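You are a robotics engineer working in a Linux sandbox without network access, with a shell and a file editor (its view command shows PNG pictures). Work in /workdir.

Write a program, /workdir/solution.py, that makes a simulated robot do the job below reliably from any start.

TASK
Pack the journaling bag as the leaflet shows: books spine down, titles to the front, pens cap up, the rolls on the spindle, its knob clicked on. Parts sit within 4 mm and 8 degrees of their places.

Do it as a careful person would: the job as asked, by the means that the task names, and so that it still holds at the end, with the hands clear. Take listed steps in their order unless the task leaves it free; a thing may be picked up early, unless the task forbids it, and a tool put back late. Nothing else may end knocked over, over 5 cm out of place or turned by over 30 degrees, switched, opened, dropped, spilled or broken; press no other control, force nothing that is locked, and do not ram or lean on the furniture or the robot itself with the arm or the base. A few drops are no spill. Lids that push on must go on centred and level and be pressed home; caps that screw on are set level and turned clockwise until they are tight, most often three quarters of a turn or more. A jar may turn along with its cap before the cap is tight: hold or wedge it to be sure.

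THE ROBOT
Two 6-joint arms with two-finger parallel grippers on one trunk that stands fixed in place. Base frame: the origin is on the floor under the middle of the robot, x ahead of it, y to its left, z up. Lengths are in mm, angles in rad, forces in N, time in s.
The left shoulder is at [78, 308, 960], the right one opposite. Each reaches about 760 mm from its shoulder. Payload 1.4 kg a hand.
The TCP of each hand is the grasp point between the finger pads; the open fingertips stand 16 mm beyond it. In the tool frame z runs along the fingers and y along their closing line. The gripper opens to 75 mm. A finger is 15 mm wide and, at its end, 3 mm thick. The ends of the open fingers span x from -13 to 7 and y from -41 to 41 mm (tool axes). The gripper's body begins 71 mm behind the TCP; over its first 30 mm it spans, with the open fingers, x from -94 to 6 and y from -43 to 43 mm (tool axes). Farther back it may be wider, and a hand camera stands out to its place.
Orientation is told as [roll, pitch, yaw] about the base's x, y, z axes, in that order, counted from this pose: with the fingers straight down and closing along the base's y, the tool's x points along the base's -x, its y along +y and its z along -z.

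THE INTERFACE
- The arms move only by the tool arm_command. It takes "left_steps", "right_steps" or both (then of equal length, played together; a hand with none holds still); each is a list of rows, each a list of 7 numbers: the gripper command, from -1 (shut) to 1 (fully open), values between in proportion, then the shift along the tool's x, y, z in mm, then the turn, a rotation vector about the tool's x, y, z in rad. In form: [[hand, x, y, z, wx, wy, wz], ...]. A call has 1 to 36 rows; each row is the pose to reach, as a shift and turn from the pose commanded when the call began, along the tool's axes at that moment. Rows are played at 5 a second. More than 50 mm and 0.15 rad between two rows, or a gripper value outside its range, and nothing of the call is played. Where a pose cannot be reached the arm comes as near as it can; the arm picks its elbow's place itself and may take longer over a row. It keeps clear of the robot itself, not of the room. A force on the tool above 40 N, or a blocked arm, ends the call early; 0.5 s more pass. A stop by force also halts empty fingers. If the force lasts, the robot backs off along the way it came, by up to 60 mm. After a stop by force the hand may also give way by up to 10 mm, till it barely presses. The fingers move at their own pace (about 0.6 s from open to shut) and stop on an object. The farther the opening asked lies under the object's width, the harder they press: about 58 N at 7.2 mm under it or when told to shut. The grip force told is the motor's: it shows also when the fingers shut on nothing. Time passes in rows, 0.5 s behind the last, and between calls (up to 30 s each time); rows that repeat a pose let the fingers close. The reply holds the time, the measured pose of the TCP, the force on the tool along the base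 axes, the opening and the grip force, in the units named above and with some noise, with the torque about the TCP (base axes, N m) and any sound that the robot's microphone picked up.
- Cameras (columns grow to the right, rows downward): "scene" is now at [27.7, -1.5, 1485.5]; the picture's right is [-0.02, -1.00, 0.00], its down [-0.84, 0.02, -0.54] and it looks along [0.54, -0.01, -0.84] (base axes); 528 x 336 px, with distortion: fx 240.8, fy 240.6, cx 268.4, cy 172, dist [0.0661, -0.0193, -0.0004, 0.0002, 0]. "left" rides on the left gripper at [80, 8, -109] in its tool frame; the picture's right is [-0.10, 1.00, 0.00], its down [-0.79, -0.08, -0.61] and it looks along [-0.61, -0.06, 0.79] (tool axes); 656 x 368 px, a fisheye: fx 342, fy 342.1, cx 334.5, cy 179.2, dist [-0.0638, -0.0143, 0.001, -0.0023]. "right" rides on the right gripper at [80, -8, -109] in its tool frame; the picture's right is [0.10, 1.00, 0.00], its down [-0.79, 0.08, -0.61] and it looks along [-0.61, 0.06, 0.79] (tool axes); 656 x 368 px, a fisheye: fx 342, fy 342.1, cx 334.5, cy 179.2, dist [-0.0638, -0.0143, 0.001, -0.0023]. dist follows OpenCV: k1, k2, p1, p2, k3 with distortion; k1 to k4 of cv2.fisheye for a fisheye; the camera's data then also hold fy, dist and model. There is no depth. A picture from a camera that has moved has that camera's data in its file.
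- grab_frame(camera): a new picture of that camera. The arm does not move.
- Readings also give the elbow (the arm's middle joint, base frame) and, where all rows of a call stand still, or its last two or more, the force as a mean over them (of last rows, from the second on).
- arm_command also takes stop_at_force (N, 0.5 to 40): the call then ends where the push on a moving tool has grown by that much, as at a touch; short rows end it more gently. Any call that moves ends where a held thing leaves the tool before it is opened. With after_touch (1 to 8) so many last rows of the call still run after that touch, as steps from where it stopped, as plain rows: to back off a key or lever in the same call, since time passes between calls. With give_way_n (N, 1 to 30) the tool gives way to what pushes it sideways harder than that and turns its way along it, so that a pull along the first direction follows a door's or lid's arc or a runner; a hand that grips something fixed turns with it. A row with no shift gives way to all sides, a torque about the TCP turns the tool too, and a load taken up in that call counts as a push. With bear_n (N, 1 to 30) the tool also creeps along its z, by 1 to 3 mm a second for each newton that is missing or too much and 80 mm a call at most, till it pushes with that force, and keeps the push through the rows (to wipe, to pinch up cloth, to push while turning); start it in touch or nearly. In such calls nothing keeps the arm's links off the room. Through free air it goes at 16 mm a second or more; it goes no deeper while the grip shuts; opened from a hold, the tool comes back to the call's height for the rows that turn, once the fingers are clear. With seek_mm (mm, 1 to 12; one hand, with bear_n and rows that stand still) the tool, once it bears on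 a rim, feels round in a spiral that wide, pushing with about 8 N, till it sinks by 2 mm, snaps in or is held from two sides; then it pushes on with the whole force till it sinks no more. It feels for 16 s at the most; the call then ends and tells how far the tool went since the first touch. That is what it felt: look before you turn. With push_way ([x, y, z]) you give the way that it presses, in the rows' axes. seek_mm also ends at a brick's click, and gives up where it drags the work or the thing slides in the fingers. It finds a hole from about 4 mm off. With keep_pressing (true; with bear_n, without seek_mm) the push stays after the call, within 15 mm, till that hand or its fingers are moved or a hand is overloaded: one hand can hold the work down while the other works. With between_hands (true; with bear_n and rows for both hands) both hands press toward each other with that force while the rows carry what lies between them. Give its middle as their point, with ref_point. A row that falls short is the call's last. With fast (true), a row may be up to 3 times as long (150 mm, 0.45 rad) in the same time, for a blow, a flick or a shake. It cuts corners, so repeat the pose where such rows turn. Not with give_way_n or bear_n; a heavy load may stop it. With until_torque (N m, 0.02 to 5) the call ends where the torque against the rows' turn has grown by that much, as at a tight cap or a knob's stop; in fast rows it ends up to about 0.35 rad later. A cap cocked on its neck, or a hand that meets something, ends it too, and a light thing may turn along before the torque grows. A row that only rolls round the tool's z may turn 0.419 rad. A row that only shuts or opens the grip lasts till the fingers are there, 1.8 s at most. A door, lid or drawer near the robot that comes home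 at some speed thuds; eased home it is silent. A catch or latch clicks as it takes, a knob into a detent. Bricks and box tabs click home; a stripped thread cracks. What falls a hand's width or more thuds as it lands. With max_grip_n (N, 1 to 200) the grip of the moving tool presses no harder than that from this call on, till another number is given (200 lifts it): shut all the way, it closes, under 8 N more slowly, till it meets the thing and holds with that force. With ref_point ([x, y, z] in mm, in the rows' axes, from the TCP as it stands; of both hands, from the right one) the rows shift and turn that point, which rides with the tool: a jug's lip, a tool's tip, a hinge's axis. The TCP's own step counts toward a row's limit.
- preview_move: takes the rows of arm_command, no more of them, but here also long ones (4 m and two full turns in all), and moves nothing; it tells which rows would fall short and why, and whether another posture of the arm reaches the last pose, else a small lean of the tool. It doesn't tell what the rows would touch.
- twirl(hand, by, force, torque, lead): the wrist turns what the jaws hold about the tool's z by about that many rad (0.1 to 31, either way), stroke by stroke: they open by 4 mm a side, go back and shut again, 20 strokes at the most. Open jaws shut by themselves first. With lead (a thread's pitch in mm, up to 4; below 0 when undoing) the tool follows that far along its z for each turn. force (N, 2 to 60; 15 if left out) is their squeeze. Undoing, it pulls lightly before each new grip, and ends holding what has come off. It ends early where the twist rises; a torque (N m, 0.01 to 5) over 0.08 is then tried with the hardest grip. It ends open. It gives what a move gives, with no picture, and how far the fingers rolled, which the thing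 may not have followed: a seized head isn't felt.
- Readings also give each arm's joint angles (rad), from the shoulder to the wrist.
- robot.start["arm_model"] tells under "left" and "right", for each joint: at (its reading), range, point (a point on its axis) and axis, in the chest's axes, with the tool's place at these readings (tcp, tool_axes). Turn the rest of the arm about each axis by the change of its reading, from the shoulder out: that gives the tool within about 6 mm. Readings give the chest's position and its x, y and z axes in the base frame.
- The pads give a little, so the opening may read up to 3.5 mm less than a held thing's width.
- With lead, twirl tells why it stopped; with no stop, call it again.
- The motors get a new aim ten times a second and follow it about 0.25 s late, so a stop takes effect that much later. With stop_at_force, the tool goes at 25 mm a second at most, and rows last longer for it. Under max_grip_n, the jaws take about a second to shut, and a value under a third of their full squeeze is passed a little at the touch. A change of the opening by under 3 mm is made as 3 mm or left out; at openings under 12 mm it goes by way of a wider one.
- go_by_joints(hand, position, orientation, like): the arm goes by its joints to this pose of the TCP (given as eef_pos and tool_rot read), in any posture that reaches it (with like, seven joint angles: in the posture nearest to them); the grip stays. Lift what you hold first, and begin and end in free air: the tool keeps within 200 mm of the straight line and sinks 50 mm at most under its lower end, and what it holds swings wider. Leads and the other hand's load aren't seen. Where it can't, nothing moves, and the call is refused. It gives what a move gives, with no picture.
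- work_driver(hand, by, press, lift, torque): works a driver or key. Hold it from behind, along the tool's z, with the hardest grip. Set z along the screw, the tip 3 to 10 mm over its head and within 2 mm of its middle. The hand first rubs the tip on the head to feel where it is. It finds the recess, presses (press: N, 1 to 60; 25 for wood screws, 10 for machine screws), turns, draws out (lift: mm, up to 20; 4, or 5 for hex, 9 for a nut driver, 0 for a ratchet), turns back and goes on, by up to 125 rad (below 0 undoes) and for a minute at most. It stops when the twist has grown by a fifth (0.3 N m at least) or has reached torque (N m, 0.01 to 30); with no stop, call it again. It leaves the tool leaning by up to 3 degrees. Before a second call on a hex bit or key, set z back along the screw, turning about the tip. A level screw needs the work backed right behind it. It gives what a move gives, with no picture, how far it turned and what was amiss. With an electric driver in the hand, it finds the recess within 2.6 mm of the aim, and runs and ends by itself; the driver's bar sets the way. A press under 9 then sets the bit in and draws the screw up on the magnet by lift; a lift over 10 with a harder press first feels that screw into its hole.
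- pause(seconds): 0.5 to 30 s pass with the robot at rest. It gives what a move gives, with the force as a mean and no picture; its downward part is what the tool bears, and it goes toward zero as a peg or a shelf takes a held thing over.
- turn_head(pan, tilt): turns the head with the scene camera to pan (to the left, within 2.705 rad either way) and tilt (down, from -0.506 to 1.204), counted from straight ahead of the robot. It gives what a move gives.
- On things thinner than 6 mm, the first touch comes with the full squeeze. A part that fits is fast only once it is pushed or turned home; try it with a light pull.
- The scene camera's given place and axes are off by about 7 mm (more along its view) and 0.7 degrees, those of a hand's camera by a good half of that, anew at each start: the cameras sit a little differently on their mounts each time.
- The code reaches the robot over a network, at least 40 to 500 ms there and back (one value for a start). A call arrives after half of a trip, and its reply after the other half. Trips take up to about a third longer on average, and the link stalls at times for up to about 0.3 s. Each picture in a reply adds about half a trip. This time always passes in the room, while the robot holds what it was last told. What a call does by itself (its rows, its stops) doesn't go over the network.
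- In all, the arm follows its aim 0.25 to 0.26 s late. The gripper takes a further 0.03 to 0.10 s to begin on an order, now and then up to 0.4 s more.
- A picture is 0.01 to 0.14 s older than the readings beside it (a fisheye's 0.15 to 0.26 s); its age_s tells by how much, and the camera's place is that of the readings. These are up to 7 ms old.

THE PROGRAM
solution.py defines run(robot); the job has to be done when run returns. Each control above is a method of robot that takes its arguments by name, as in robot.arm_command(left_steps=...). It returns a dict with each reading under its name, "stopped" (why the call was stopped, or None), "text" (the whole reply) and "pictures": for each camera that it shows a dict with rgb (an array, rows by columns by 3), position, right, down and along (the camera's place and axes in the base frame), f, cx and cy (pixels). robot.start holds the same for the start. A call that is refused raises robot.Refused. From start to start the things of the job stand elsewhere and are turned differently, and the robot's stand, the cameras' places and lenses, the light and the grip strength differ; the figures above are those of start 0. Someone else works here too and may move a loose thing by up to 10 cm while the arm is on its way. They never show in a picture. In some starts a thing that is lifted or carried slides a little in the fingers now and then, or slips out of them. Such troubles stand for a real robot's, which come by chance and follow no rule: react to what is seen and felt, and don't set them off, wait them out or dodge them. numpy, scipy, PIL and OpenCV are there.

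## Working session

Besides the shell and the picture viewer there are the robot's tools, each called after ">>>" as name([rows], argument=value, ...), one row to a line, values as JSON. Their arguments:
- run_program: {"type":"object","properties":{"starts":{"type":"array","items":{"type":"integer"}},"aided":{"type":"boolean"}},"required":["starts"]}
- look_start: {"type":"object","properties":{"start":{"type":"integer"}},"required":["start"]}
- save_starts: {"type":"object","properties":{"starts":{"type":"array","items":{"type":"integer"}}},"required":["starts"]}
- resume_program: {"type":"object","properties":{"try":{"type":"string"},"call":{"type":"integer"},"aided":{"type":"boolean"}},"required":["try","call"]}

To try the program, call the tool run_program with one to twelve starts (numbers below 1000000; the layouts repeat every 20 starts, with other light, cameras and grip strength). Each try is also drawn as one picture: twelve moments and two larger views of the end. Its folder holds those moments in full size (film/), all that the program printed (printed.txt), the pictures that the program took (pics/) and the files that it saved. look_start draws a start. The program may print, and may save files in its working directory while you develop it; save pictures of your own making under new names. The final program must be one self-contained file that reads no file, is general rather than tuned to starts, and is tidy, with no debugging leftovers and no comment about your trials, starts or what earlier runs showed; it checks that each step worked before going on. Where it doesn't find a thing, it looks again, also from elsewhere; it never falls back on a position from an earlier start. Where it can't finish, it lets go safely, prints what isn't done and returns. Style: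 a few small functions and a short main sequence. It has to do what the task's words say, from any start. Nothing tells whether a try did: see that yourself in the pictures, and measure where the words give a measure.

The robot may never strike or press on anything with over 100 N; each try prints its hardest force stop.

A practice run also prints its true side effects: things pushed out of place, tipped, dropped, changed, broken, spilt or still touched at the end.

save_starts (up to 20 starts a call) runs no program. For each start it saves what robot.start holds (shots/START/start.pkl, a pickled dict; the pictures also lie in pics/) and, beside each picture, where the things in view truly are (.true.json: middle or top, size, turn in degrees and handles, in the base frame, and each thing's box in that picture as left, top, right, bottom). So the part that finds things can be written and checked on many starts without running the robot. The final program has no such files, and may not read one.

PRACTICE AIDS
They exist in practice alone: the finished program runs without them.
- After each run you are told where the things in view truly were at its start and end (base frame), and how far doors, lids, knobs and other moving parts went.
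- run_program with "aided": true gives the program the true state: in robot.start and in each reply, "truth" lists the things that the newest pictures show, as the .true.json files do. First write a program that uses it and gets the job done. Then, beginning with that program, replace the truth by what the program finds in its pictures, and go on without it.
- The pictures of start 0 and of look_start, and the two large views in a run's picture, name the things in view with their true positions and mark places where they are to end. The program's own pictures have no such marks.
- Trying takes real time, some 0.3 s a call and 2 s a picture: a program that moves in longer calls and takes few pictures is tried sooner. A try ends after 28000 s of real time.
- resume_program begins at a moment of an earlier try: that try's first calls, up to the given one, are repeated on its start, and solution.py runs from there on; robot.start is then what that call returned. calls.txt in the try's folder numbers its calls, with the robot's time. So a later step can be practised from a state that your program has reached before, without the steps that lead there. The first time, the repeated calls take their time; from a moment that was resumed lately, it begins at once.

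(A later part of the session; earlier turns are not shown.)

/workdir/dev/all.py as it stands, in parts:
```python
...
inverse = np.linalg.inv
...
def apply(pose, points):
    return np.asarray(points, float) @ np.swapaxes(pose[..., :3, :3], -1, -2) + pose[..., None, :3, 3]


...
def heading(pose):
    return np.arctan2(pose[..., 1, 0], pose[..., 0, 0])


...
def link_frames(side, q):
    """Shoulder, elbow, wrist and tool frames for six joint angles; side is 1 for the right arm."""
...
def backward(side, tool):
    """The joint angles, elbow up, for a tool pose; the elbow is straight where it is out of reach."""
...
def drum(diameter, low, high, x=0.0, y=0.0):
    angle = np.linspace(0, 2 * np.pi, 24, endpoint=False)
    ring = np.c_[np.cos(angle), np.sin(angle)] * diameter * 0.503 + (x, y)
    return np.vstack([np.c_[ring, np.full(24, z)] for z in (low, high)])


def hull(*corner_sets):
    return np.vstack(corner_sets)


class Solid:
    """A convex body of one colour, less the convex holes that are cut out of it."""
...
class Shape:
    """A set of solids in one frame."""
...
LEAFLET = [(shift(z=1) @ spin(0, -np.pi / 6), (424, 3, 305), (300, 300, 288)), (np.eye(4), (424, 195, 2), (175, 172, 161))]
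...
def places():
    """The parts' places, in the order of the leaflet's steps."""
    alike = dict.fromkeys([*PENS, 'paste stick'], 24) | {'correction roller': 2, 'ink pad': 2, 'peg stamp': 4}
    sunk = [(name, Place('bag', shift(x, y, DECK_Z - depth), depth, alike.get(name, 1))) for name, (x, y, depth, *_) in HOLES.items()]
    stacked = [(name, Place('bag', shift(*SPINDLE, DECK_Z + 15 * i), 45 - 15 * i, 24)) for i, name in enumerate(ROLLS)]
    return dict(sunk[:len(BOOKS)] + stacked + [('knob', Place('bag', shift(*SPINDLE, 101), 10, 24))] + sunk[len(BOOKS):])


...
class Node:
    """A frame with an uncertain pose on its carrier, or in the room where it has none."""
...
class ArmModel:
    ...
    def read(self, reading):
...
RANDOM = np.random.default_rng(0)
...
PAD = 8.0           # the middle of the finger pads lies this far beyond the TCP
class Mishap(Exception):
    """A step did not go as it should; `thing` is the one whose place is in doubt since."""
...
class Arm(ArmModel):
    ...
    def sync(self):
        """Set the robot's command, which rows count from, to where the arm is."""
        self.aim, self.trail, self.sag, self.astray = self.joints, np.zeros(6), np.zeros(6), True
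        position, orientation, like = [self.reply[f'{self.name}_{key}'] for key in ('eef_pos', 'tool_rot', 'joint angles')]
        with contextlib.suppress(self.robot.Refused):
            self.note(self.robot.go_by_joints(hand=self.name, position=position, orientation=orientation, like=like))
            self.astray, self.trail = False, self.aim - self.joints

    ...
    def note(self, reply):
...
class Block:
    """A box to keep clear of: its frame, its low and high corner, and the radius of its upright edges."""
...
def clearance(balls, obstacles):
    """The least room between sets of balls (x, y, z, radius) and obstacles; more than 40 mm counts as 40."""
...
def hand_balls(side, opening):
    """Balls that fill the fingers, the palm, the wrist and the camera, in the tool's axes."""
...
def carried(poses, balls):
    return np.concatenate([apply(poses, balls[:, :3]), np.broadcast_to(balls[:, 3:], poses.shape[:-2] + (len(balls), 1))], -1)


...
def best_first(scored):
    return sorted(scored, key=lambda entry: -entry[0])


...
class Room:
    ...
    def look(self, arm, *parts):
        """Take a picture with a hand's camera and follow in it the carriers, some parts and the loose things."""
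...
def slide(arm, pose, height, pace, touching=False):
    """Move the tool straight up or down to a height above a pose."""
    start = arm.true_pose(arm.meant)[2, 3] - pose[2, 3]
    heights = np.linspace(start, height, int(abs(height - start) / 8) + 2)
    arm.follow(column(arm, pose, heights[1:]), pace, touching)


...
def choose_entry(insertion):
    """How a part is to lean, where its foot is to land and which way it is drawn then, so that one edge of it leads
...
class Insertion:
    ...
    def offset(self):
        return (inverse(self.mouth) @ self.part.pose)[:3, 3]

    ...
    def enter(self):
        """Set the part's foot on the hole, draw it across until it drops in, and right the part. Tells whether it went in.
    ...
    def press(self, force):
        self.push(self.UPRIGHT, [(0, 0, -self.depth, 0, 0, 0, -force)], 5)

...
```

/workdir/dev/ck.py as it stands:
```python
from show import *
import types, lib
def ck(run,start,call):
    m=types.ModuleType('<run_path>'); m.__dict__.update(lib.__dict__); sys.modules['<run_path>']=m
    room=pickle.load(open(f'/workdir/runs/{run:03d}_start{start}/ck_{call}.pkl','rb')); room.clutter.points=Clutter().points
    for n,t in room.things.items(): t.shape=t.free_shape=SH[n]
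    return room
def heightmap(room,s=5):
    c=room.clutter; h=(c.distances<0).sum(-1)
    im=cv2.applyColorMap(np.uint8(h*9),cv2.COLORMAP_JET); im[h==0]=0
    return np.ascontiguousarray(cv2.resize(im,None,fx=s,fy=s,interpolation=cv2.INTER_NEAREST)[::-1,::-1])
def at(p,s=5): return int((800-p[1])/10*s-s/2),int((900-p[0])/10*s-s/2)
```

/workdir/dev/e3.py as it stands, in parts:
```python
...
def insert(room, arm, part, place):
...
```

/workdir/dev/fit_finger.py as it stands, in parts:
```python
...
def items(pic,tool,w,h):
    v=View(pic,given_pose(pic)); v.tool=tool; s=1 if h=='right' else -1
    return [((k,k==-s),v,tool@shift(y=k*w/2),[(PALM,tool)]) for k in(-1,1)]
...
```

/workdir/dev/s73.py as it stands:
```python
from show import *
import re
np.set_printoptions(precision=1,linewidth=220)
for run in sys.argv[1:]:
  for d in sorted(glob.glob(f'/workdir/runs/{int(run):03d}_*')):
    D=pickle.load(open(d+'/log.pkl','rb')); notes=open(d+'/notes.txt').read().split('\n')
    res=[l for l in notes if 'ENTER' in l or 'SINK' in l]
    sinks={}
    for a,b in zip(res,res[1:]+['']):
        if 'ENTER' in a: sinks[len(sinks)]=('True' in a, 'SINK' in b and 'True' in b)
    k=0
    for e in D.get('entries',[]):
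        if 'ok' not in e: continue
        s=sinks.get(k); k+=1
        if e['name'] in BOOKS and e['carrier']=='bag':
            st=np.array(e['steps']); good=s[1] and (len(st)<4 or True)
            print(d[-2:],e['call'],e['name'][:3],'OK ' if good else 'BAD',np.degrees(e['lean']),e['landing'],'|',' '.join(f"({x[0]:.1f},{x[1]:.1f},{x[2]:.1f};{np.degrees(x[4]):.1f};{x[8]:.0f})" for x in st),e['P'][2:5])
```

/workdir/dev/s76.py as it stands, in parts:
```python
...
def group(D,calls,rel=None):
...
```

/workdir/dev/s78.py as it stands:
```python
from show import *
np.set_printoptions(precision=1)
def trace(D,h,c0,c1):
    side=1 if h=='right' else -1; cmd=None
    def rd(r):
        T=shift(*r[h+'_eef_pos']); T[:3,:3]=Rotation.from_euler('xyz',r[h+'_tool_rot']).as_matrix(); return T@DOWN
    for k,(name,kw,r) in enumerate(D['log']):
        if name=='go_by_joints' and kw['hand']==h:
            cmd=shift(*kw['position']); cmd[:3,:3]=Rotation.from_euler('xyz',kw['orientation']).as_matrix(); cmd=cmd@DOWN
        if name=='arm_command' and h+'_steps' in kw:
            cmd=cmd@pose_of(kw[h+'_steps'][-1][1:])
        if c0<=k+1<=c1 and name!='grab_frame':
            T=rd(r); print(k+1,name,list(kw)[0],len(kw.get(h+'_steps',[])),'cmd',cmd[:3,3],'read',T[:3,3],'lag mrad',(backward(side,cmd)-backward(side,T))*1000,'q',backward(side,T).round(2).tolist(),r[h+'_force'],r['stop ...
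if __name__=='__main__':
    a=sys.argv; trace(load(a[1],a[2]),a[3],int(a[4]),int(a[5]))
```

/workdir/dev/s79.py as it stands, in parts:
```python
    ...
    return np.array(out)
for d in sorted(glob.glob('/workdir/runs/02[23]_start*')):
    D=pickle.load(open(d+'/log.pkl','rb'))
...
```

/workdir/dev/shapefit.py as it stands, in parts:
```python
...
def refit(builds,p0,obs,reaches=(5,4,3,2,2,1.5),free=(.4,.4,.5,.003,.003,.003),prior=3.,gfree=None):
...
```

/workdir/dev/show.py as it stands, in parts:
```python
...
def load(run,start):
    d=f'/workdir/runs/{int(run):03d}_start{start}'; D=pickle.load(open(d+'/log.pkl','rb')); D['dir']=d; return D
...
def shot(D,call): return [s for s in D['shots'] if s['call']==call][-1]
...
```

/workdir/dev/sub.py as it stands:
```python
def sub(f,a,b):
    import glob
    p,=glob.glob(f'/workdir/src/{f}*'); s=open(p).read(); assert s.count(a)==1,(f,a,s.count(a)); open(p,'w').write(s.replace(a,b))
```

View /workdir/v/a.png

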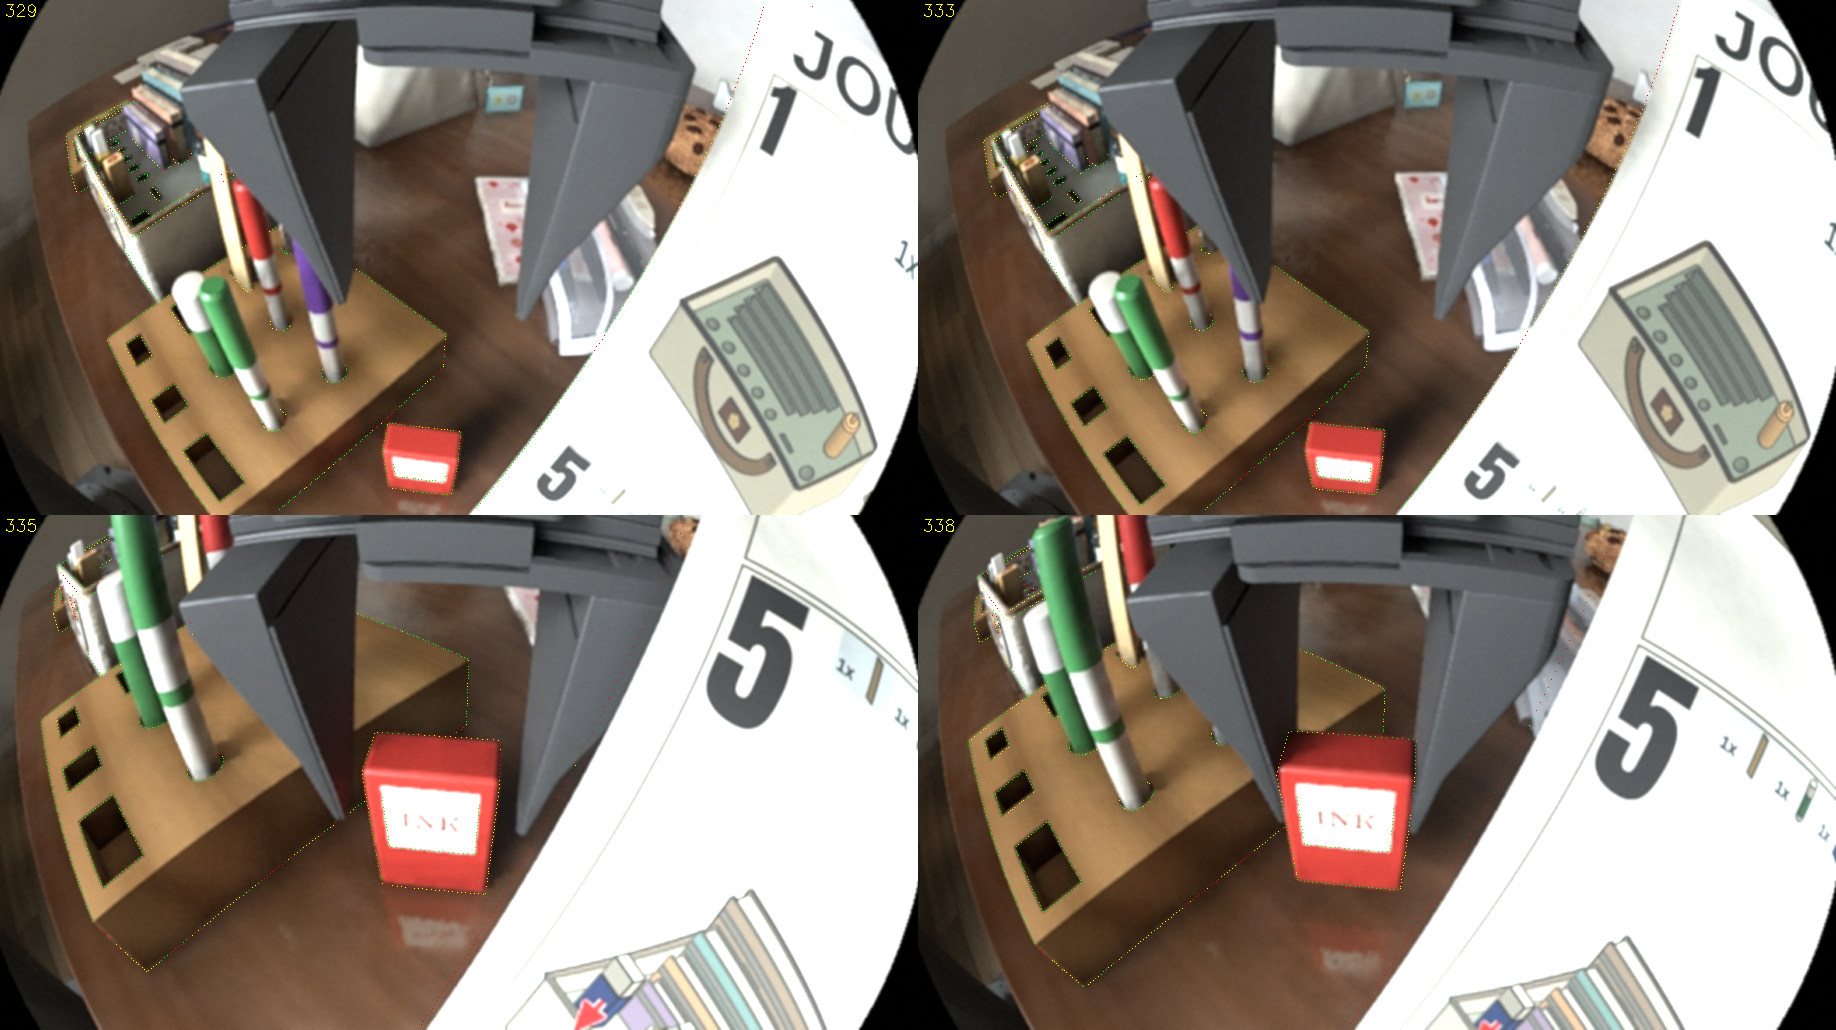

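```bash
cd /workdir/dev; export OMP_NUM_THREADS=1; python s73.py 23 | cut -c1-190; cat > s80.py <<'E'
from s76 import *
obs=[]; held=[]
for d in sorted(glob.glob('/workdir/runs/02[23]_start*')):
    r,s=d.split('/')[-1].split('_start'); D=load(r,s); notes=open(d+'/notes.txt').read().split('\n')
    for i,l in enumerate(notes):
        if 'PLAN knob' in l:
            calls=[]
            for l2 in notes[i+1:]:
                if ' look ' in l2: calls.append(int(l2[1:l2.index(']')]))
                else: break
            if 'taken' in l2: calls=calls[:-1]
            if len(calls)>1 and shot(D,calls[-1])['fits']['knob'][0]>.24:
                g=group(D,calls[:3]); 
                p,st=refit({0:knob},dict(fd=37.5,fh=3.5,sd=17.3,sd2=17.3,h=21.3,td=14.5),[g],reaches=(5,4,3,2,1.5),free=(8,8,.5,.003,.003,.003)); print(s,calls,st[0,:3]); obs.append(g)
refit({0:knob},dict(fd=37.5,fh=3.5,sd=17.3,sd2=17.3,h=21.3,td=14.5),obs,reaches=(5,4,3,2,1.5,1.5),free=(8,8,.5,.003,.003,.003))
E
python s80.py | paste - -
```

```text
80 70 tic OK  [-5.2 -8. ] [5.  2.1] | (7.6,1.9,13.5;-5.0;-1) (4.6,1.3,-2.2;-5.1;-2) (-3.9,-1.5,-2.9;-4.3;0) (2.3,-0.1,-18.6;-0.8;0) (3.0, np.float64(2.7), np.float64(1.0))
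80 88 poc OK  [ 5.2 -3.6] [-5.   1.3] | (-3.9,-1.0,11.0;4.8;-1) (-4.4,1.5,-2.3;4.9;-0) (3.2,-2.2,-7.5;4.7;-1) (2.6,-0.6,-20.8;-0.4;-1) (3.0, np.float64(2.7), np.float64(1.0))
80 106 ske OK  [ 5.2 -1.6] [-5.   0.8] | (-2.5,-1.1,8.6;4.3;-1) (-4.7,0.5,-3.5;5.3;-0) (3.4,-3.4,-8.3;4.8;-2) (3.7,-0.1,-28.0;-0.7;-1) (3.0, np.float64(2.7), np.float64(1.0))
80 132 tra OK  [-5.2 -1.6] [5.  0.8] | (5.2,-2.1,12.6;-4.6;-2) (5.2,1.2,-1.8;-5.2;-1) (-0.1,-3.2,-9.6;-4.9;-2) (-4.2,-1.7,-26.0;0.0;-2) (3.0, np.float64(2.7), np.float64(1.0))
81 59 tic OK  [ 5.2 -8. ] [-5.   2.1] | (-5.6,-0.2,6.8;5.6;-0) (-2.8,3.3,4.9;4.9;2) (3.8,-4.4,1.6;4.3;2) (-0.8,-3.1,-25.3;1.6;1) (3.0, np.float64(2.7), np.float64(1.0))
81 80 poc OK  [-5.2 -1.6] [5.  0.8] | (4.6,1.8,12.1;-4.4;-1) (3.9,0.5,-1.9;-5.3;-0) (-0.3,-3.6,-6.5;-5.2;-0) (-3.1,-0.8,-20.7;0.3;1) (3.0, np.float64(2.7), np.float64(1.0))
81 102 ske OK  [-5.2 -1.6] [5.  0.8] | (8.7,-0.6,6.7;-4.8;-2) (4.3,0.3,-1.0;-5.1;-2) (-2.4,-3.7,-6.8;-4.7;-1) (-5.9,-0.4,-30.9;1.6;-2) (3.0, np.float64(2.7), np.float64(1.0))
81 124 tra OK  [-5.2 -3.6] [5.  1.3] | (6.5,-1.9,12.1;-5.5;-2) (5.4,0.6,-6.2;-5.1;-2) (1.9,-2.8,-6.3;-4.7;-1) (-2.1,0.7,-26.2;-1.4;-1) (3.0, np.float64(2.7), np.float64(1.0))
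82 57 tic OK  [-5.2 -8. ] [5.  2.1] | (4.1,3.2,12.4;-5.2;-1) (3.5,2.8,0.3;-5.2;0) (-2.8,-2.0,-4.5;-4.2;2) (1.0,-1.3,-19.8;0.5;-0) (3.0, np.float64(2.7), np.float64(1.0))
82 75 poc OK  [-5.2 -1.6] [5.  0.8] | (6.7,0.2,13.8;-4.4;-1) (4.6,0.8,1.2;-4.9;-0) (-0.0,-3.8,-2.8;-4.7;-0) (0.4,-0.2,-21.4;-0.5;-1) (3.0, np.float64(2.7), np.float64(1.0))
82 94 ske OK  [-5.2 -3.6] [5.  1.3] | (4.0,2.0,12.3;-4.9;-1) (4.2,1.4,0.4;-5.3;-1) (0.7,-3.0,-3.9;-5.0;1) (1.5,0.5,-21.2;-0.7;0) (3.0, np.float64(2.7), np.float64(1.0))
82 113 tra OK  [-5.2 -1.6] [5.  0.8] | (8.3,-0.7,12.5;-4.7;-2) (4.4,-0.3,-1.3;-5.2;-1) (-0.4,-4.4,-3.7;-4.9;-2) (-0.2,-0.1,-21.4;-0.6;-1) (3.0, np.float64(2.7), np.float64(1.0))
83 61 tic OK  [ 5.2 -8. ] [-5.   2.1] | (-5.9,1.5,13.2;5.2;-1) (-5.3,1.9,0.9;5.2;-0) (7.5,-2.0,-2.9;4.0;0) (2.8,-1.7,-20.2;0.2;-0) (3.0, np.float64(2.7), np.float64(1.0))
83 79 poc OK  [-5.2  5.6] [ 5.  -1.7] | (8.0,-1.4,12.1;-4.7;-1) (4.9,0.1,-2.4;-5.3;-0) (1.4,5.5,1.7;-5.5;-0) (2.6,1.0,-16.4;-0.9;-0) (3.0, np.float64(2.7), np.float64(1.0))
83 98 ske OK  [-5.2 -3.6] [5.  1.3] | (3.4,-0.5,13.0;-4.6;-1) (5.5,2.0,2.2;-5.3;-1) (-0.7,-2.5,-2.5;-4.7;-0) (0.8,-0.3,-20.9;-0.2;-1) (3.0, np.float64(2.7), np.float64(1.0))
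83 117 tra OK  [-5.2  1.6] [ 5.  -0.8] | (8.6,0.2,8.6;-4.7;-1) (4.2,0.4,-0.8;-5.0;-2) (-0.0,4.6,2.3;-5.3;-1) (1.2,-0.2,-19.0;-0.7;-1) (3.0, np.float64(2.7), np.float64(1.0))
84 70 tic OK  [-5.2 -8. ] [5.  2.1] | (2.5,2.0,8.6;-4.8;-0) (4.1,1.3,-2.8;-4.9;-1) (-2.0,-3.3,-4.6;-4.3;0) (-0.9,-1.3,-23.8;1.0;-1) (3.0, np.float64(2.7), np.float64(1.0))
84 91 poc OK  [-5.2  5.6] [ 5.  -1.7] | (1.0,-1.3,14.6;-4.4;-1) (4.6,-0.1,-4.4;-5.1;-1) (-1.4,5.2,-0.1;-5.1;-1) (-0.5,-0.1,-24.7;0.0;-1) (3.0, np.float64(2.7), np.float64(1.0))
84 110 ske OK  [-5.2 -3.6] [5.  1.3] | (6.6,6.9,16.6;-5.5;-0) (3.9,0.5,-3.3;-5.1;-1) (0.3,-3.4,-4.7;-4.8;-1) (0.9,1.2,-21.9;-0.4;-2) (3.0, np.float64(2.7), np.float64(1.0))
84 129 tra OK  [-5.2  1.6] [ 5.  -0.8] | (5.8,-1.7,10.1;-4.9;-1) (4.0,-0.8,-3.9;-4.7;-2) (-3.9,3.9,-0.4;-4.5;-3) (-2.7,-0.9,-19.5;0.4;-2) (3.0, np.float64(2.7), np.float64(1.0))
85 67 tic OK  [-5.2 -8. ] [5.  2.1] | (3.3,1.1,7.4;-4.9;-1) (5.0,1.5,-1.3;-5.2;-0) (-1.3,-2.8,-3.6;-4.5;1) (1.9,-1.2,-20.4;0.5;1) (3.0, np.float64(2.7), np.float64(1.0))
85 85 poc OK  [-5.2  5.6] [ 5.  -1.7] | (5.0,0.5,12.9;-4.9;-1) (4.8,-2.1,-1.8;-5.1;0) (-0.6,4.2,0.7;-5.4;-2) (0.7,-0.1,-16.6;-0.8;-1) (3.0, np.float64(2.7), np.float64(1.0))
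85 104 ske OK  [-5.2  5.6] [ 5.  -1.7] | (3.3,-0.8,13.9;-4.7;-1) (5.3,-1.2,-3.6;-5.1;-0) (-2.5,3.8,-2.4;-4.8;-3) (-1.3,-0.3,-17.8;-0.3;-2) (3.0, np.float64(2.7), np.float64(1.0))
85 123 tra OK  [-5.2  1.6] [ 5.  -0.8] | (2.9,0.6,9.3;-4.6;-0) (3.3,-0.7,-2.5;-4.9;-1) (-2.9,3.8,-0.7;-4.7;-4) (-1.8,-0.4,-25.0;0.2;-2) (3.0, np.float64(2.7), np.float64(1.0))
86 61 tic OK  [-5.2 -8. ] [5.  2.1] | (3.9,2.4,11.2;-4.7;-1) (2.5,1.0,-2.1;-5.1;-1) (-2.1,-4.4,-4.9;-4.9;1) (-0.1,-3.1,-20.9;0.3;0) (3.0, np.float64(2.7), np.float64(1.0))
86 79 poc OK  [-5.2  8. ] [ 5.  -2.1] | (2.5,-2.0,14.1;-4.9;-1) (3.3,-2.7,-10.8;-4.5;-1) (-2.9,3.4,2.0;-5.0;-2) (-1.6,-1.6,-25.4;0.4;-1) (3.0, np.float64(2.7), np.float64(1.0))
86 97 ske OK  [-5.2 -3.6] [5.  1.3] | (1.1,0.5,8.7;-4.7;-1) (2.2,1.9,1.0;-5.0;-1) (-0.3,-4.3,-3.3;-5.0;-1) (1.7,-1.1,-20.1;0.0;-2) (3.0, np.float64(2.7), np.float64(1.0))
86 116 tra BAD [-5.2  3.6] [ 5.  -1.3] | (4.0,-4.5,7.8;-4.1;-1) (3.9,-0.3,-2.7;-5.2;-2) (-5.4,6.1,7.8;-4.8;-1) (-5.1,4.2,-1.6;-0.0;6) (3.0, np.float64(2.7), np.float64(1.0))
86 125 tra BAD [-5.2  3.6] [ 5.  -1.3] | (3.4,-2.7,13.9;-4.4;-3) (2.3,-5.9,6.5;-5.1;1) (-5.3,4.6,6.1;-4.8;-4) (-4.7,3.3,-1.9;-0.2;5) (3.0, np.float64(2.7), np.float64(1.0))
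86 134 tra BAD [-5.2  3.6] [ 5.  -1.3] | (7.2,-4.2,14.0;-5.0;-3) (4.0,-2.2,-6.0;-5.1;-1) (-5.4,5.6,7.0;-4.8;0) (-5.5,3.3,-2.1;0.0;5) (3.0, np.float64(2.7), np.float64(1.0))
86 140 tra OK  [-5.2  3.6] [ 5.  -1.3] | (6.4,-4.2,11.0;-4.8;-1) (3.0,-2.5,-6.0;-4.9;-2) (-5.0,1.7,3.7;-4.6;-4) (-3.6,-1.6,-26.2;0.3;-1) (3.0, np.float64(2.7), np.float64(1.0))
87 64 tic OK  [5.2 8. ] [-5.  -2.1] | (3.1,-2.4,13.7;0.8;-2) (-3.3,-1.1,4.0;5.0;4) (4.6,4.9,-0.9;4.5;-1) (4.8,-0.4,-18.6;-0.5;-0) (3.0, np.float64(2.7), np.float64(1.0))
87 83 poc OK  [-5.2 -3.6] [5.  1.3] | (4.0,1.3,10.5;-4.8;-1) (6.8,0.2,1.2;-5.3;-1) (0.4,-4.4,-8.1;-4.9;-1) (-4.3,0.6,-31.8;1.1;-2) (3.0, np.float64(2.7), np.float64(1.0))
87 104 ske OK  [-5.2 -3.6] [5.  1.3] | (-0.5,-0.4,1.2;-4.1;-2) (4.9,2.6,5.2;-5.6;0) (-0.4,-3.7,-1.9;-4.8;-2) (-4.1,2.3,-16.2;0.2;-1) (3.0, np.float64(2.7), np.float64(1.0))
87 141 tra OK  [-5.2  3.6] [ 5.  -1.3] | (3.2,-3.2,10.3;-4.5;-1) (6.3,0.0,6.1;-5.6;-2) (-3.2,4.0,0.1;-5.2;-3) (-4.3,-0.9,-28.1;0.9;-1) (3.0, np.float64(2.7), np.float64(1.0))
88 60 tic OK  [-5.2 -8. ] [5.  2.1] | (7.4,2.3,10.8;-4.8;-1) (6.3,1.1,-2.5;-5.2;0) (-4.9,-3.4,-3.7;-4.4;0) (-0.7,-1.9,-18.2;-0.6;-0) (3.0, np.float64(2.7), np.float64(1.0))
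88 81 poc OK  [5.2 3.6] [-5.  -1.3] | (-2.6,-1.8,15.6;4.9;-2) (-2.8,-0.5,-6.9;4.9;-1) (0.7,3.4,-1.0;4.9;-3) (-1.3,-1.7,-21.2;0.5;-1) (3.0, np.float64(2.7), np.float64(1.0))
88 102 ske OK  [-5.2 -3.6] [5.  1.3] | (4.4,2.9,14.5;-4.2;-0) (5.6,2.1,0.2;-5.3;-1) (-6.0,-3.1,-2.1;-4.3;-0) (-0.4,-0.9,-18.6;-0.9;-1) (3.0, np.float64(2.7), np.float64(1.0))
88 123 tra OK  [ 5.2 -3.6] [-5.   1.3] | (-5.3,-1.7,10.9;4.6;-1) (-5.5,2.1,-1.2;5.3;-2) (3.2,-2.7,-9.1;4.5;-1) (3.0,-0.9,-20.0;-0.2;-2) (3.0, np.float64(2.7), np.float64(1.0))
89 66 tic OK  [-5.2 -8. ] [5.  2.1] | (5.0,1.9,11.8;-5.0;-1) (4.2,1.9,-2.1;-5.1;0) (0.4,-3.1,-4.3;-4.7;2) (4.2,-1.6,-19.5;-0.6;-1) (3.0, np.float64(2.7), np.float64(1.0))
89 84 poc OK  [-5.2  3.6] [ 5.  -1.3] | (6.4,-0.5,10.8;-4.5;-1) (5.9,-0.1,-1.4;-5.2;-0) (0.6,5.1,0.1;-5.3;-3) (2.7,0.6,-16.5;-0.9;0) (3.0, np.float64(2.7), np.float64(1.0))
89 102 ske OK  [-5.2 -1.6] [5.  0.8] | (8.6,-1.5,9.8;-4.9;-1) (5.7,-0.8,-2.8;-5.2;-2) (-1.8,-3.4,-4.2;-4.7;1) (1.3,-1.4,-23.1;-0.6;-1) (3.0, np.float64(2.7), np.float64(1.0))
89 120 tra OK  [-5.2  1.6] [ 5.  -0.8] | (6.2,-1.4,15.1;-4.7;-1) (4.8,0.9,2.1;-5.4;-1) (-2.0,5.0,1.6;-5.0;-3) (0.4,-0.2,-20.0;-0.5;-1) (3.0, np.float64(2.7), np.float64(1.0))
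 q 0.41 n 1  fd=37.8, fh=3.9, sd=17.4, sd2=18.1, h=21.4, td=15.2?	70 [236, 238, 241, 244] [ 0.09  0.87 -0.3 ]
 q 0.44 n 1  fd=37.6, fh=3.4, sd=16.8, sd2=17.5, h=20.6?, td=14.5?	71 [192, 194] [ 0.02  1.12 -0.65]
 q 0.43 n 1  fd=37.6, fh=3.5, sd=16.9, sd2=16.8, h=20.7?, td=14.5?	72 [617, 619] [ 0.3  -0.4   0.09]
 q 0.45 n 1  fd=37.9, fh=3.6, sd=17.4, sd2=17.2, h=20.9?, td=14.5?	73 [338, 340] [ 0.38 -0.31 -0.3 ]
 q 0.48 n 1  fd=36.9, fh=3.7, sd=16.7, sd2=17.2, h=20.1?, td=15.0?	74 [190, 192] [-0.71 -1.17  0.41]
 q 0.36 n 1  fd=37.9, fh=3.5?, sd=17.5, sd2=17.3?, h=21.4?, td=16.3?	75 [210, 212] [0.47 0.08 0.16]
 q 0.41 n 1  fd=38.3, fh=2.8, sd=16.8, sd2=17.8, h=19.8, td=14.5?	76 [184, 186, 189] [-0.79  1.83 -1.01]
 q 0.46 n 1  fd=37.9, fh=3.5, sd=17.0, sd2=17.3, h=20.7?, td=14.5?	77 [193, 195] [-0.32  0.27  0.08]
 q 0.38 n 1  fd=37.8, fh=3.8, sd=17.3, sd2=17.6, h=21.1, td=14.3?	78 [192, 194, 197] [ 3.17 -2.13 -1.11]
 q 0.50 n 1  fd=37.9, fh=3.2, sd=16.7, sd2=17.5, h=20.4?, td=14.5?	79 [244, 246] [-0.34  0.79 -0.48]
 q 0.39 n 1  fd=37.9, fh=3.2, sd=17.1, sd2=17.3?, h=21.2?, td=14.5?	80 [234, 236] [ 0.72  0.4  -0.07]
 q 0.39 n 1  fd=38.0, fh=3.2, sd=17.2, sd2=18.1, h=20.6, td=16.4?	80 [250, 252, 255, 258] [ 0.59 -0.13  0.93]
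 q 0.41 n 1  fd=38.0, fh=3.5, sd=17.8, sd2=17.9, h=21.0?, td=14.8?	81 [190, 192] [ 1.65  0.   -0.49]
 q 0.53 n 1  fd=37.7, fh=3.6, sd=17.1, sd2=17.6, h=20.5?, td=14.5?	82 [181, 183] [ 0.17 -0.31 -0.41]
 q 0.48 n 1  fd=38.4, fh=3.3, sd=17.1, sd2=17.8, h=20.6?, td=14.5?	83 [186, 188] [-0.09  1.21 -0.11]
 q 0.40 n 1  fd=37.6, fh=3.8, sd=17.5, sd2=17.7, h=21.2?, td=15.0?	84 [215, 217, 220, 223] [ 2.21  1.17 -1.37]
 q 0.49 n 1  fd=38.4, fh=3.4, sd=17.0, sd2=17.6, h=21.1?, td=14.5?	85 [189, 191] [-0.16  1.64 -0.43]
 q 0.53 n 1  fd=37.5, fh=3.6, sd=17.0, sd2=16.7, h=20.5?, td=14.5?	86 [222, 224] [ 0.17 -0.29 -0.24]
 q 0.48 n 1  fd=37.4, fh=3.9, sd=17.6, sd2=17.3, h=21.3, td=13.9?	87 [248, 250] [-0.15 -0.77 -0.29]
 q 0.51 n 1  fd=37.8, fh=3.8, sd=17.5, sd2=17.4, h=22.1, td=14.1?	88 [225, 227] [ 1.92 -3.32 -0.94]
 q 0.45 n 1  fd=38.6, fh=3.0, sd=17.1, sd2=18.1, h=20.1, td=16.1?	88 [318, 320, 323, 326] [-0.4   1.5  -0.51]
 q 0.42 n 1  fd=38.3, fh=3.1, sd=16.9, sd2=17.6, h=20.5, td=15.2?	88 [335, 337, 340, 343] [-1.08 -0.03  0.4 ]
 q 0.41 n 1  fd=38.0, fh=3.3, sd=17.1, sd2=18.2, h=20.2, td=14.5?	89 [210, 212] [ 1.14  0.15 -0.43]
 q 0.43 n 23  fd=37.9, fh=3.5, sd=17.1, sd2=17.6, h=20.9, td=15.6	
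```

```bash
cd /workdir; export OMP_NUM_THREADS=1; awk -F'[][]' '$2>=272 && $2<=286' runs/023_start81/notes.txt | cut -c1-180; grep -l "leant" runs/*/notes.txt; grep -h "leant" runs/02[0-3]*/notes.txt; python dev/s78.py 23 81 right 274 284; python - <<'E'
import sys; sys.path.insert(0,'/workdir/dev')
from show import *
D=load(23,81)
for c in (279,281): print(D['log'][c-1][2]['right_elbow'], D['log'][c-1][2]['right_joint angles'])
s=shot(D,280); print({k:(v[:3,3].round().tolist(),np.degrees(heading(v)).round()) for k,v in s['poses'].items() if k in('leaflet','block','bag','ink pad','correction roller','peg stamp')})
E
ls runs/023_start81/film
```

```text
[273]   look r bag:0.44/2697/1.0 rack:0.62/886/0.3 block:0.53/397/0.3 peg st:0.57/308/0.2
[273] PACKED peg stamp [ 0.2 -0.1 -0. ] [0.5 0.2]
[273] ===== ink pad
[273] PLAN ink pad right 2.2 w35 [-0.  -3.1 47.4] [ 0.   0.4 -0.9] bag [ 85.8 -53.8]
[275]   look r bag:0.39/192/2.2 block:0.49/611/0.9 ink pa:0.54/330/0.1 leafle:0.70/283/0.5
[277]   look r block:0.53/318/0.6 ink pa:0.47/322/0.3 leafle:0.69/295/0.7
[279] TEXT the right forearm leant on something, up to 4 N
[280]   look r block:0.52/318/0.6 ink pa:0.51/335/0.4 leafle:0.13>0.79/291/4.5
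[281] TEXT the right forearm leant on something, up to 4 N
[283]   look r block:0.58/344/1.1 ink pa:0.51/405/1.2 leafle:0.62/296/1.3
[283] taken 35.0 [ 1.3  0.  -2.8  0.1  1.8 -0.1]
[283] insertion cost 0.9 gap 5
[285]   look r bag:0.44/1949/0.9 rack:0.62/498/0.2 block:0.50/409/0.5 ink pa:0.40>0.45/427/1.9 leafle:0.59/87/0.4
runs/023_start81/notes.txt
[279] TEXT the right forearm leant on something, up to 4 N
[281] TEXT the right forearm leant on something, up to 4 N
274 arm_command right_steps 24 cmd [ 455.5 -407.7  857.7] read [ 458.1 -409.7  866. ] lag mrad [ 2.6 14.3 11.4 -7.4 -0.1 -0.8] q [-0.31, 0.64, 1.42, 1.16, 1.22, -1.8] [-0.3, 0.5, 0.0] None
276 arm_command right_steps 9 cmd [ 455.7 -402.4  787.4] read [ 461.  -407.8  799.2] lag mrad [ 5.6 23.5 12.4 -8.1 -7.2  2.9] q [-0.31, 0.73, 1.54, 0.94, 1.2, -1.82] [-0.5, -0.6, 0.8] None
278 arm_command right_steps 4 cmd [ 460.1 -404.8  808.5] read [ 460.8 -407.4  807.7] lag mrad [ 6.  -7.5  9.8 -5.3  0.8  7.6] q [-0.31, 0.73, 1.51, 0.99, 1.21, -1.8] [-2.0, 0.6, -0.7] None
279 arm_command right_steps 4 cmd [ 452.5 -400.7  781.5] read [ 461.7 -407.5  796.6] lag mrad [ 9.2 28.3 19.1 -5.3  0.3  2.2] q [-0.31, 0.74, 1.55, 0.93, 1.21, -1.81] [-1.3, -0.5, 0.8] None
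281 arm_command right_steps 3 cmd [ 452.5 -400.7  781.5] read [ 461.9 -407.4  796.4] lag mrad [ 9.  29.1 16.8 -1.7  0.8  1.3] q [-0.31, 0.73, 1.55, 0.93, 1.21, -1.81] [-0.6, 0.0, 4.5] None
282 arm_command right_steps 5 cmd [ 460.9 -403.7  812.5] read [ 455.7 -405.2  803.5] lag mrad [  8.1 -16.  -12.4   8.6   1.8   0.5] q [-0.31, 0.72, 1.54, 0.97, 1.21, -1.81] [0.9, -0.5, -1.4] None
284 arm_command right_steps 27 cmd [ 461.  -111.7  907.4] read [ 461.6 -113.7  910. ] lag mrad [  5.2  17.4 -18.6  17.2   3.2   6.9] q [0.46, 0.52, 1.44, 0.84, 1.74, 0.41] [0.9, 0.3, 0.5] None
[247.9, -360.0, 1156.2] [-0.307, 0.735, 0.0, 1.548, 0.929, 1.206, -1.812]
[247.9, -360.0, 1156.2] [-0.307, 0.735, 0.0, 1.548, 0.927, 1.206, -1.812]
{'bag': ([524.0, -33.0, 750.0], np.float64(-91.0)), 'block': ([472.0, -285.0, 750.0], np.float64(-87.0)), 'leaflet': ([436.0, -442.0, 752.0], np.float64(-98.0)), 'correction roller': ([471.0, 8.0, 783.0], np.float64(88.0)), 'peg stamp': ([470.0, -54.0, 783.0], np.float64(-91.0)), 'ink pad': ([459.0, -405.0, 749.0], np.float64(-7.0))}
00_0s.png
01_54s.png
02_79s.png
03_130s.png
04_193s.png
05_283s.png
06_351s.png
07_486s.png
08_599s.png
09_825s.png
10_971s.png
11_1088s.png
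```

```bash
cd /workdir/dev; export OMP_NUM_THREADS=1; python - <<'E'
from show import *
import types
D=load(23,81)
for c in (277,280,283):
    s=shot(D,c); T=s['arms'][1][2]; q=backward(1,T)
    _,elbow,wrist,_=link_frames(1,q)
    B=np.concatenate([carried(T,hand_balls(1,50)),carried(wrist,np.array([(0,0,0,50),(0,0,-50,50)])),carried(elbow,np.array([(x,0,60,50) for x in (120,180)]))],-2)
    L=[Block(s['poses']['leaflet']@p,(0,0,0),size) for p,size,_ in LEAFLET]
    room=clearance(B[:,None],L)
    print(c,s['poses']['leaflet'][:3,3],np.degrees(heading(s['poses']['leaflet'])));print(np.c_[B,room][-8:]); print(room[:-8].min())
E
rm -f ../v/a.png; python show.py 23 81 2 1.4 277 280
```

```text
277 [ 436.1  -442.24  751.51] -97.73522471537179
[[ 457.96 -416.84  932.6    40.     38.86]
 [ 455.29 -433.79  974.21   45.     40.  ]
 [ 453.49 -527.95  876.26   26.     10.54]
 [ 448.85 -495.89  905.24   20.     38.58]
 [ 460.3  -434.   1044.62   50.     40.  ]
 [ 457.06 -432.91  994.73   50.     40.  ]
 [ 369.67 -403.66 1125.18   50.     40.  ]
 [ 413.17 -418.22 1086.51   50.     40.  ]]
6.480139164672593
280 [ 436.06 -442.24  751.51] -97.73654592205682
[[ 458.57 -417.08  930.62   40.     37.32]
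 [ 455.81 -433.93  972.26   45.     40.  ]
 [ 453.83 -528.3   874.51   26.      9.29]
 [ 449.26 -496.17  903.41   20.     37.25]
 [ 460.63 -434.08 1042.67   50.     40.  ]
 [ 457.53 -433.04  992.78   50.     40.  ]
 [ 370.38 -403.87 1123.72   50.     40.  ]
 [ 413.7  -418.37 1084.82   50.     40.  ]]
5.008675775545438
283 [ 436.31 -442.23  751.46] -97.74741585718641
[[ 455.69 -415.48  937.02   40.     40.  ]
 [ 453.88 -432.54  978.63   45.     40.  ]
 [ 449.38 -526.39  880.46   26.     16.51]
 [ 445.57 -494.4   909.64   20.     40.  ]
 [ 460.21 -433.19 1048.92   50.     40.  ]
 [ 456.04 -431.8   999.11   50.     40.  ]
 [ 368.59 -402.7  1128.3    50.     40.  ]
 [ 412.57 -417.34 1090.2    50.     40.  ]]
11.310002880404095
```

View /workdir/runs/023_start81/film/09_825s.png

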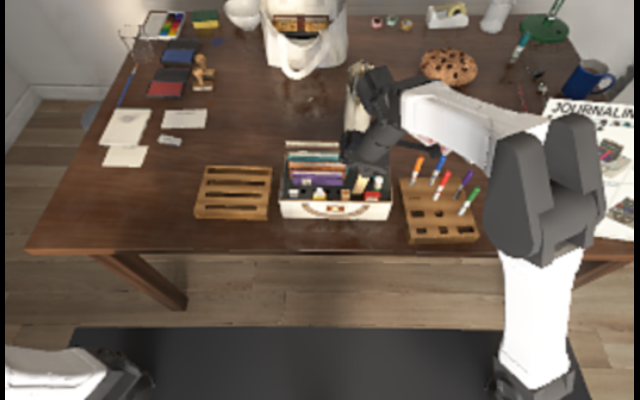

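```bash
cd /workdir/dev && export OMP_NUM_THREADS=1 OPENBLAS_NUM_THREADS=1 && python - <<'E'
from sub import sub
sub('p3',"""        'knob': Shape(Solid(drum(36.2, 0, 3.2), (100, 80, 68)), Solid(drum(36.2, 3.2, 3.5), (84, 70, 62)),
                      Solid(hull(drum(16.7, 3.5, 10), drum(16.2, 19.5, 19.6), drum(13.8, 20.7, 20.8)), (92, 74, 64))),""",
"""        'knob': Shape(Solid(drum(37.9, 0, 3.2), (100, 80, 68)), Solid(drum(37.9, 3.2, 3.5), (84, 70, 62)),
                      Solid(hull(drum(17.1, 3.5, 3.6), drum(17.6, 19.6, 19.7), drum(15.6, 20.9, 21)), (92, 74, 64))),""")
sub('p4',"""        self.name, self.found, self.ever_found = name, False, False
""","""        self.name, self.found, self.ever_found, self.snapped = name, False, False, False
""")
sub('p6',"""        self.robot, self.name, self.parked = robot, name, False
        self.held, self.gripped, self.slipped, self.snapped = None, 0.0, False, False
""","""        self.robot, self.name, self.parked, self.mate = robot, name, False, None
        self.held, self.gripped, self.slipped = None, 0.0, False
""")
sub('p6',"""        return self.slipped and not self.snapped
""","""        return self.slipped and not self.held.snapped
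""")
sub('p6',"""        self.held, self.slipped, self.snapped = None, False, False
""","""        self.held, self.slipped = None, False
""")
sub('p6',"""            self.snapped |= self.held.name""","""            self.held.snapped |= self.held.name""")
sub('p6',"""            self.aim, cut_short = rows[-1], self.reply['stopped'] or 'out of reach' in self.reply['text']
            if cut_short or self.astray:
                self.sync()
            if cut_short:
                return False
""","""            self.aim, stopped, fell_short = rows[-1], self.reply['stopped'], 'out of reach' in self.reply['text']
            if stopped or fell_short or self.astray:
                self.sync()
            if stopped:         # this resets the other arm's command, too
                self.mate.note(self.reply)
                self.mate.sync()
            if stopped or fell_short:
                return False
""")
sub('p6',"""        if not played and not self.snapped:
""","""        if not played and not (self.held and self.held.snapped):
""")
sub('p7',"""    balls += [(x, y, -83, 20) for x in (-76, -44, -12) for y in (-30, 0, 30)]
""","""    balls += [(x, y, -83, 20) for x in (-76, -44, -12) for y in (-30, 0, 30)]
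    balls += [(x, y, -75, 6) for x in (-90, -60, -28, 2) for y in (-39, -15, 15, 39) if abs(y) > 20 or abs(x + 44) > 20]
""")
sub('p8',"""        self.neck = Node(""","""        self.arms[1].mate, self.arms[0].mate = self.arms
        self.neck = Node(""")
sub('p9',"""    for retreat in (12, 12, 0):
        slide(arm, part.pose @ plan.grip, 0, 14)
        room.look(arm, part)
        miss = apply(inverse(part.pose @ plan.grip) @ arm.pose, [(0, 0, PAD)])[0] - (0, 0, PAD)
        if (np.abs(miss) < (3, 4, 4)).all() or not retreat:
            break
        slide(arm, part.pose @ plan.grip, retreat, 14)
""","""    for leniency in (1, 1, 2):
        slide(arm, part.pose @ plan.grip, 0, 14)
        room.look(arm, part)
        miss = apply(inverse(part.pose @ plan.grip) @ arm.pose, [(0, 0, PAD)])[0] - (0, 0, PAD)
        if (np.abs(miss) < leniency * np.array([3, 4, 4])).all():
            return
        slide(arm, part.pose @ plan.grip, 12, 14)
    raise Mishap(f'the fingers do not get round the {part.name}')
""")
sub('p9',"""    into the hole. A book dips one end well into its slot. The knob has the hole itself, and leans the other way.\"\"\"
""","""    into the hole. A book dips one end well into its slot. The knob has the hole itself, and leans the other way.
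    Ways that have been tried are less welcome.\"\"\"
""")
sub('p9',"""        options.append((2 * share ** 0.7 - cost + RANDOM.uniform(0, 0.2), lean, landing, way))
    return best_first(options)[0][1:]
""","""        cost += 0.5 * sum(np.allclose(way, other) for other in insertion.tried)
        options.append((2 * share ** 0.7 - cost + RANDOM.uniform(0, 0.2), lean, landing, way))
    return best_first(options)[0][1:]
""")
sub('p9',"""        self.firmness = 1.5 if self.part.name == 'knob' else 1
""","""        self.firmness, self.tried = 1.5 if self.part.name == 'knob' else 1, []
""")
sub('p9',"""        lean, landing, way = choose_entry(self)
""","""        lean, landing, way = choose_entry(self)
        self.tried.append(way)
""")
sub('p9',"""        \"\"\"Press the part on ever harder. Tells whether it was heard to snap on, or else holds against a light pull.\"\"\"
        with contextlib.suppress(Mishap):
            for force in (10, 15, 20, 26, 32):
                if not self.arm.snapped and np.linalg.norm(self.offset[:2]) < 6:
                    self.press(force)
        self.press(0.5)
        if self.arm.snapped:
            return True
        seated = self.offset[2]
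        self.press(-4)
        fast = self.offset[2] < seated + 4
        self.press(0)
        return fast
""","""        \"\"\"Press the part on a little harder each time. Tells whether it was heard to snap on, or else holds against a light pull.\"\"\"
        with contextlib.suppress(Mishap):
            for force in np.arange(8, 31, 2.5):
                if not self.part.snapped and np.linalg.norm(self.offset[:2]) < 6:
                    self.press(force)
        self.press(0.5)
        if not self.part.snapped:
            seated = self.offset[2]
            for force in (-2, -4.5):
                if self.offset[2] < seated + 4:
                    self.press(force)
            self.part.snapped = self.offset[2] < seated + 4
            self.press(0)
        return self.part.snapped
""")
sub('p9',"""self.enter() or self.arm.snapped""","""self.enter() or self.part.snapped""")
sub('p9',"""    if not (part.name == 'knob' and insertion.depth):
        confirm""","""    if not part.snapped:
        confirm""")
sub('p9',"""    place = places()[part.name]
    if not part.found or part.carrier is None or part.carrier.name != place.carrier:
        return False
""","""    place = places()[part.name]
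    if not part.found or part.carrier is None or part.carrier.name != place.carrier:
        return False
    if part.name == 'knob':
        return part.snapped
""")
sub('p9',"""            with contextlib.suppress(Mishap):
                slide(arm, arm.pose, 80, 12, touching=True)
""","""            with contextlib.suppress(Mishap):
                slide(arm, arm.pose, 80, 12, touching=True)
            arm.sync()
""")
E
grep -n "snapped" /workdir/src/*.py; sed -n 1,60p t14.py; cat t16.py
```

```text
/workdir/src/p4_belief.py:90:        self.name, self.found, self.ever_found, self.snapped = name, False, False, False
/workdir/src/p6_arms.py:65:        return self.slipped and not self.held.snapped
/workdir/src/p6_arms.py:96:            self.held.snapped |= self.held.name == 'knob' and any(sound in str(reply.get('heard')) for sound in ('snap', 'click'))
/workdir/src/p6_arms.py:139:        if not played and not (self.held and self.held.snapped):
/workdir/src/p9_job.py:270:                if not self.part.snapped and np.linalg.norm(self.offset[:2]) < 6:
/workdir/src/p9_job.py:273:        if not self.part.snapped:
/workdir/src/p9_job.py:278:            self.part.snapped = self.offset[2] < seated + 4
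/workdir/src/p9_job.py:280:        return self.part.snapped
/workdir/src/p9_job.py:286:            entered = not self.depth or self.enter() or self.part.snapped
/workdir/src/p9_job.py:310:    if not part.snapped:
/workdir/src/p9_job.py:319:        return part.snapped
# offline: the whole job on a kinematic robot with perfect sight
from sv import *
from fake import Fake
import lib
TN={'correction roller':'correction roller','peg stamp':'peg stamp','small ink pad':'ink pad'}
def setup(d):
    V,T,D=survey(d); n=int(d[-2:]); f=Fake(n%20); room=Room(f)
    mk=lambda s,p:View(p,s['camera'],[(gripper_shape(a,round(w,1)),q) for a,w,q in s['arms']])
    for c in room.carriers: c.put(V[-1][0]['poses'][c.name],np.zeros(6))
    L=pickle.load(open(d+'/loose.pkl','rb')); L['knob']=on_table(*KNOB[n],0)
    if n==35: L['black roll']=on_table(376,430,0)
    for t in truth(n%20):
        if t['name'] in TN: L[TN[t['name']]]=on_table(*t['centre'][:2],np.radians(t['yaw']))
    for k,p in L.items(): room.things[k].put(p,np.zeros(6))
    for e in V: room.chart(mk(*e))
    return room,f
if __name__=='__main__':
  for i in sys.argv[1:]:
    d=DIRS[int(i)]; room,f=setup(d); out=[]; t0=time.time()
    for name,place in places().items():
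        part=room.things[name]
        if not part.found: out.append(name+' ???'); continue
        for k in range(3):
            p=plan_move(room,part,place); out.append(f"{name[:4]}:{p.arm.name[0]}{p.cost:.0f}{'' if p.place is place else '>'}")
            room.stand(part,room.things[p.place.carrier],p.place.pose)
            if p.place is place: break
    print(d[-2:],' '.join(out),f'{time.time()-t0:.0f}s',flush=True)
# offline: plan costs over the whole job, from the first checkpoint of a run of each layout
from ck import *
def first(run,start):
    calls=sorted(int(f.split('_')[-1][:-4]) for f in glob.glob(f'/workdir/runs/{run:03d}_start{start}/ck_*.pkl'))
    return ck(run,start,calls[0])
SRC={k:(20,60+k) for k in range(10)}|{k:(19,40+k) for k in range(10,20)}
SRC[1]=(int(glob.glob('/workdir/runs/*_start41')[-1].split('/')[-1][:3]),41)
if __name__=='__main__':
  for i in sys.argv[1:]:
    room=first(*SRC[int(i)]); out=[]; t0=time.time()
    for name,place in places().items():
        part=room.things[name]
        if not part.found: out.append(name+' ???'); room.stand(part,room.things['bag'],place.pose); continue
        for k in range(3):
            p=plan_move(room,part,place); out.append(f"{name[:3]}:{p.arm.name[0]}{p.cost:.0f}{'' if p.place is place else '>'}")
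            if p.place.depth: room.stand(part,room.things[p.place.carrier],p.place.pose)
            else: room.stand(part,None,room.things[p.place.carrier].pose@p.place.pose)
            if p.place is place: break
    print(i,' '.join(out),f'{time.time()-t0:.0f}s',flush=True)
```

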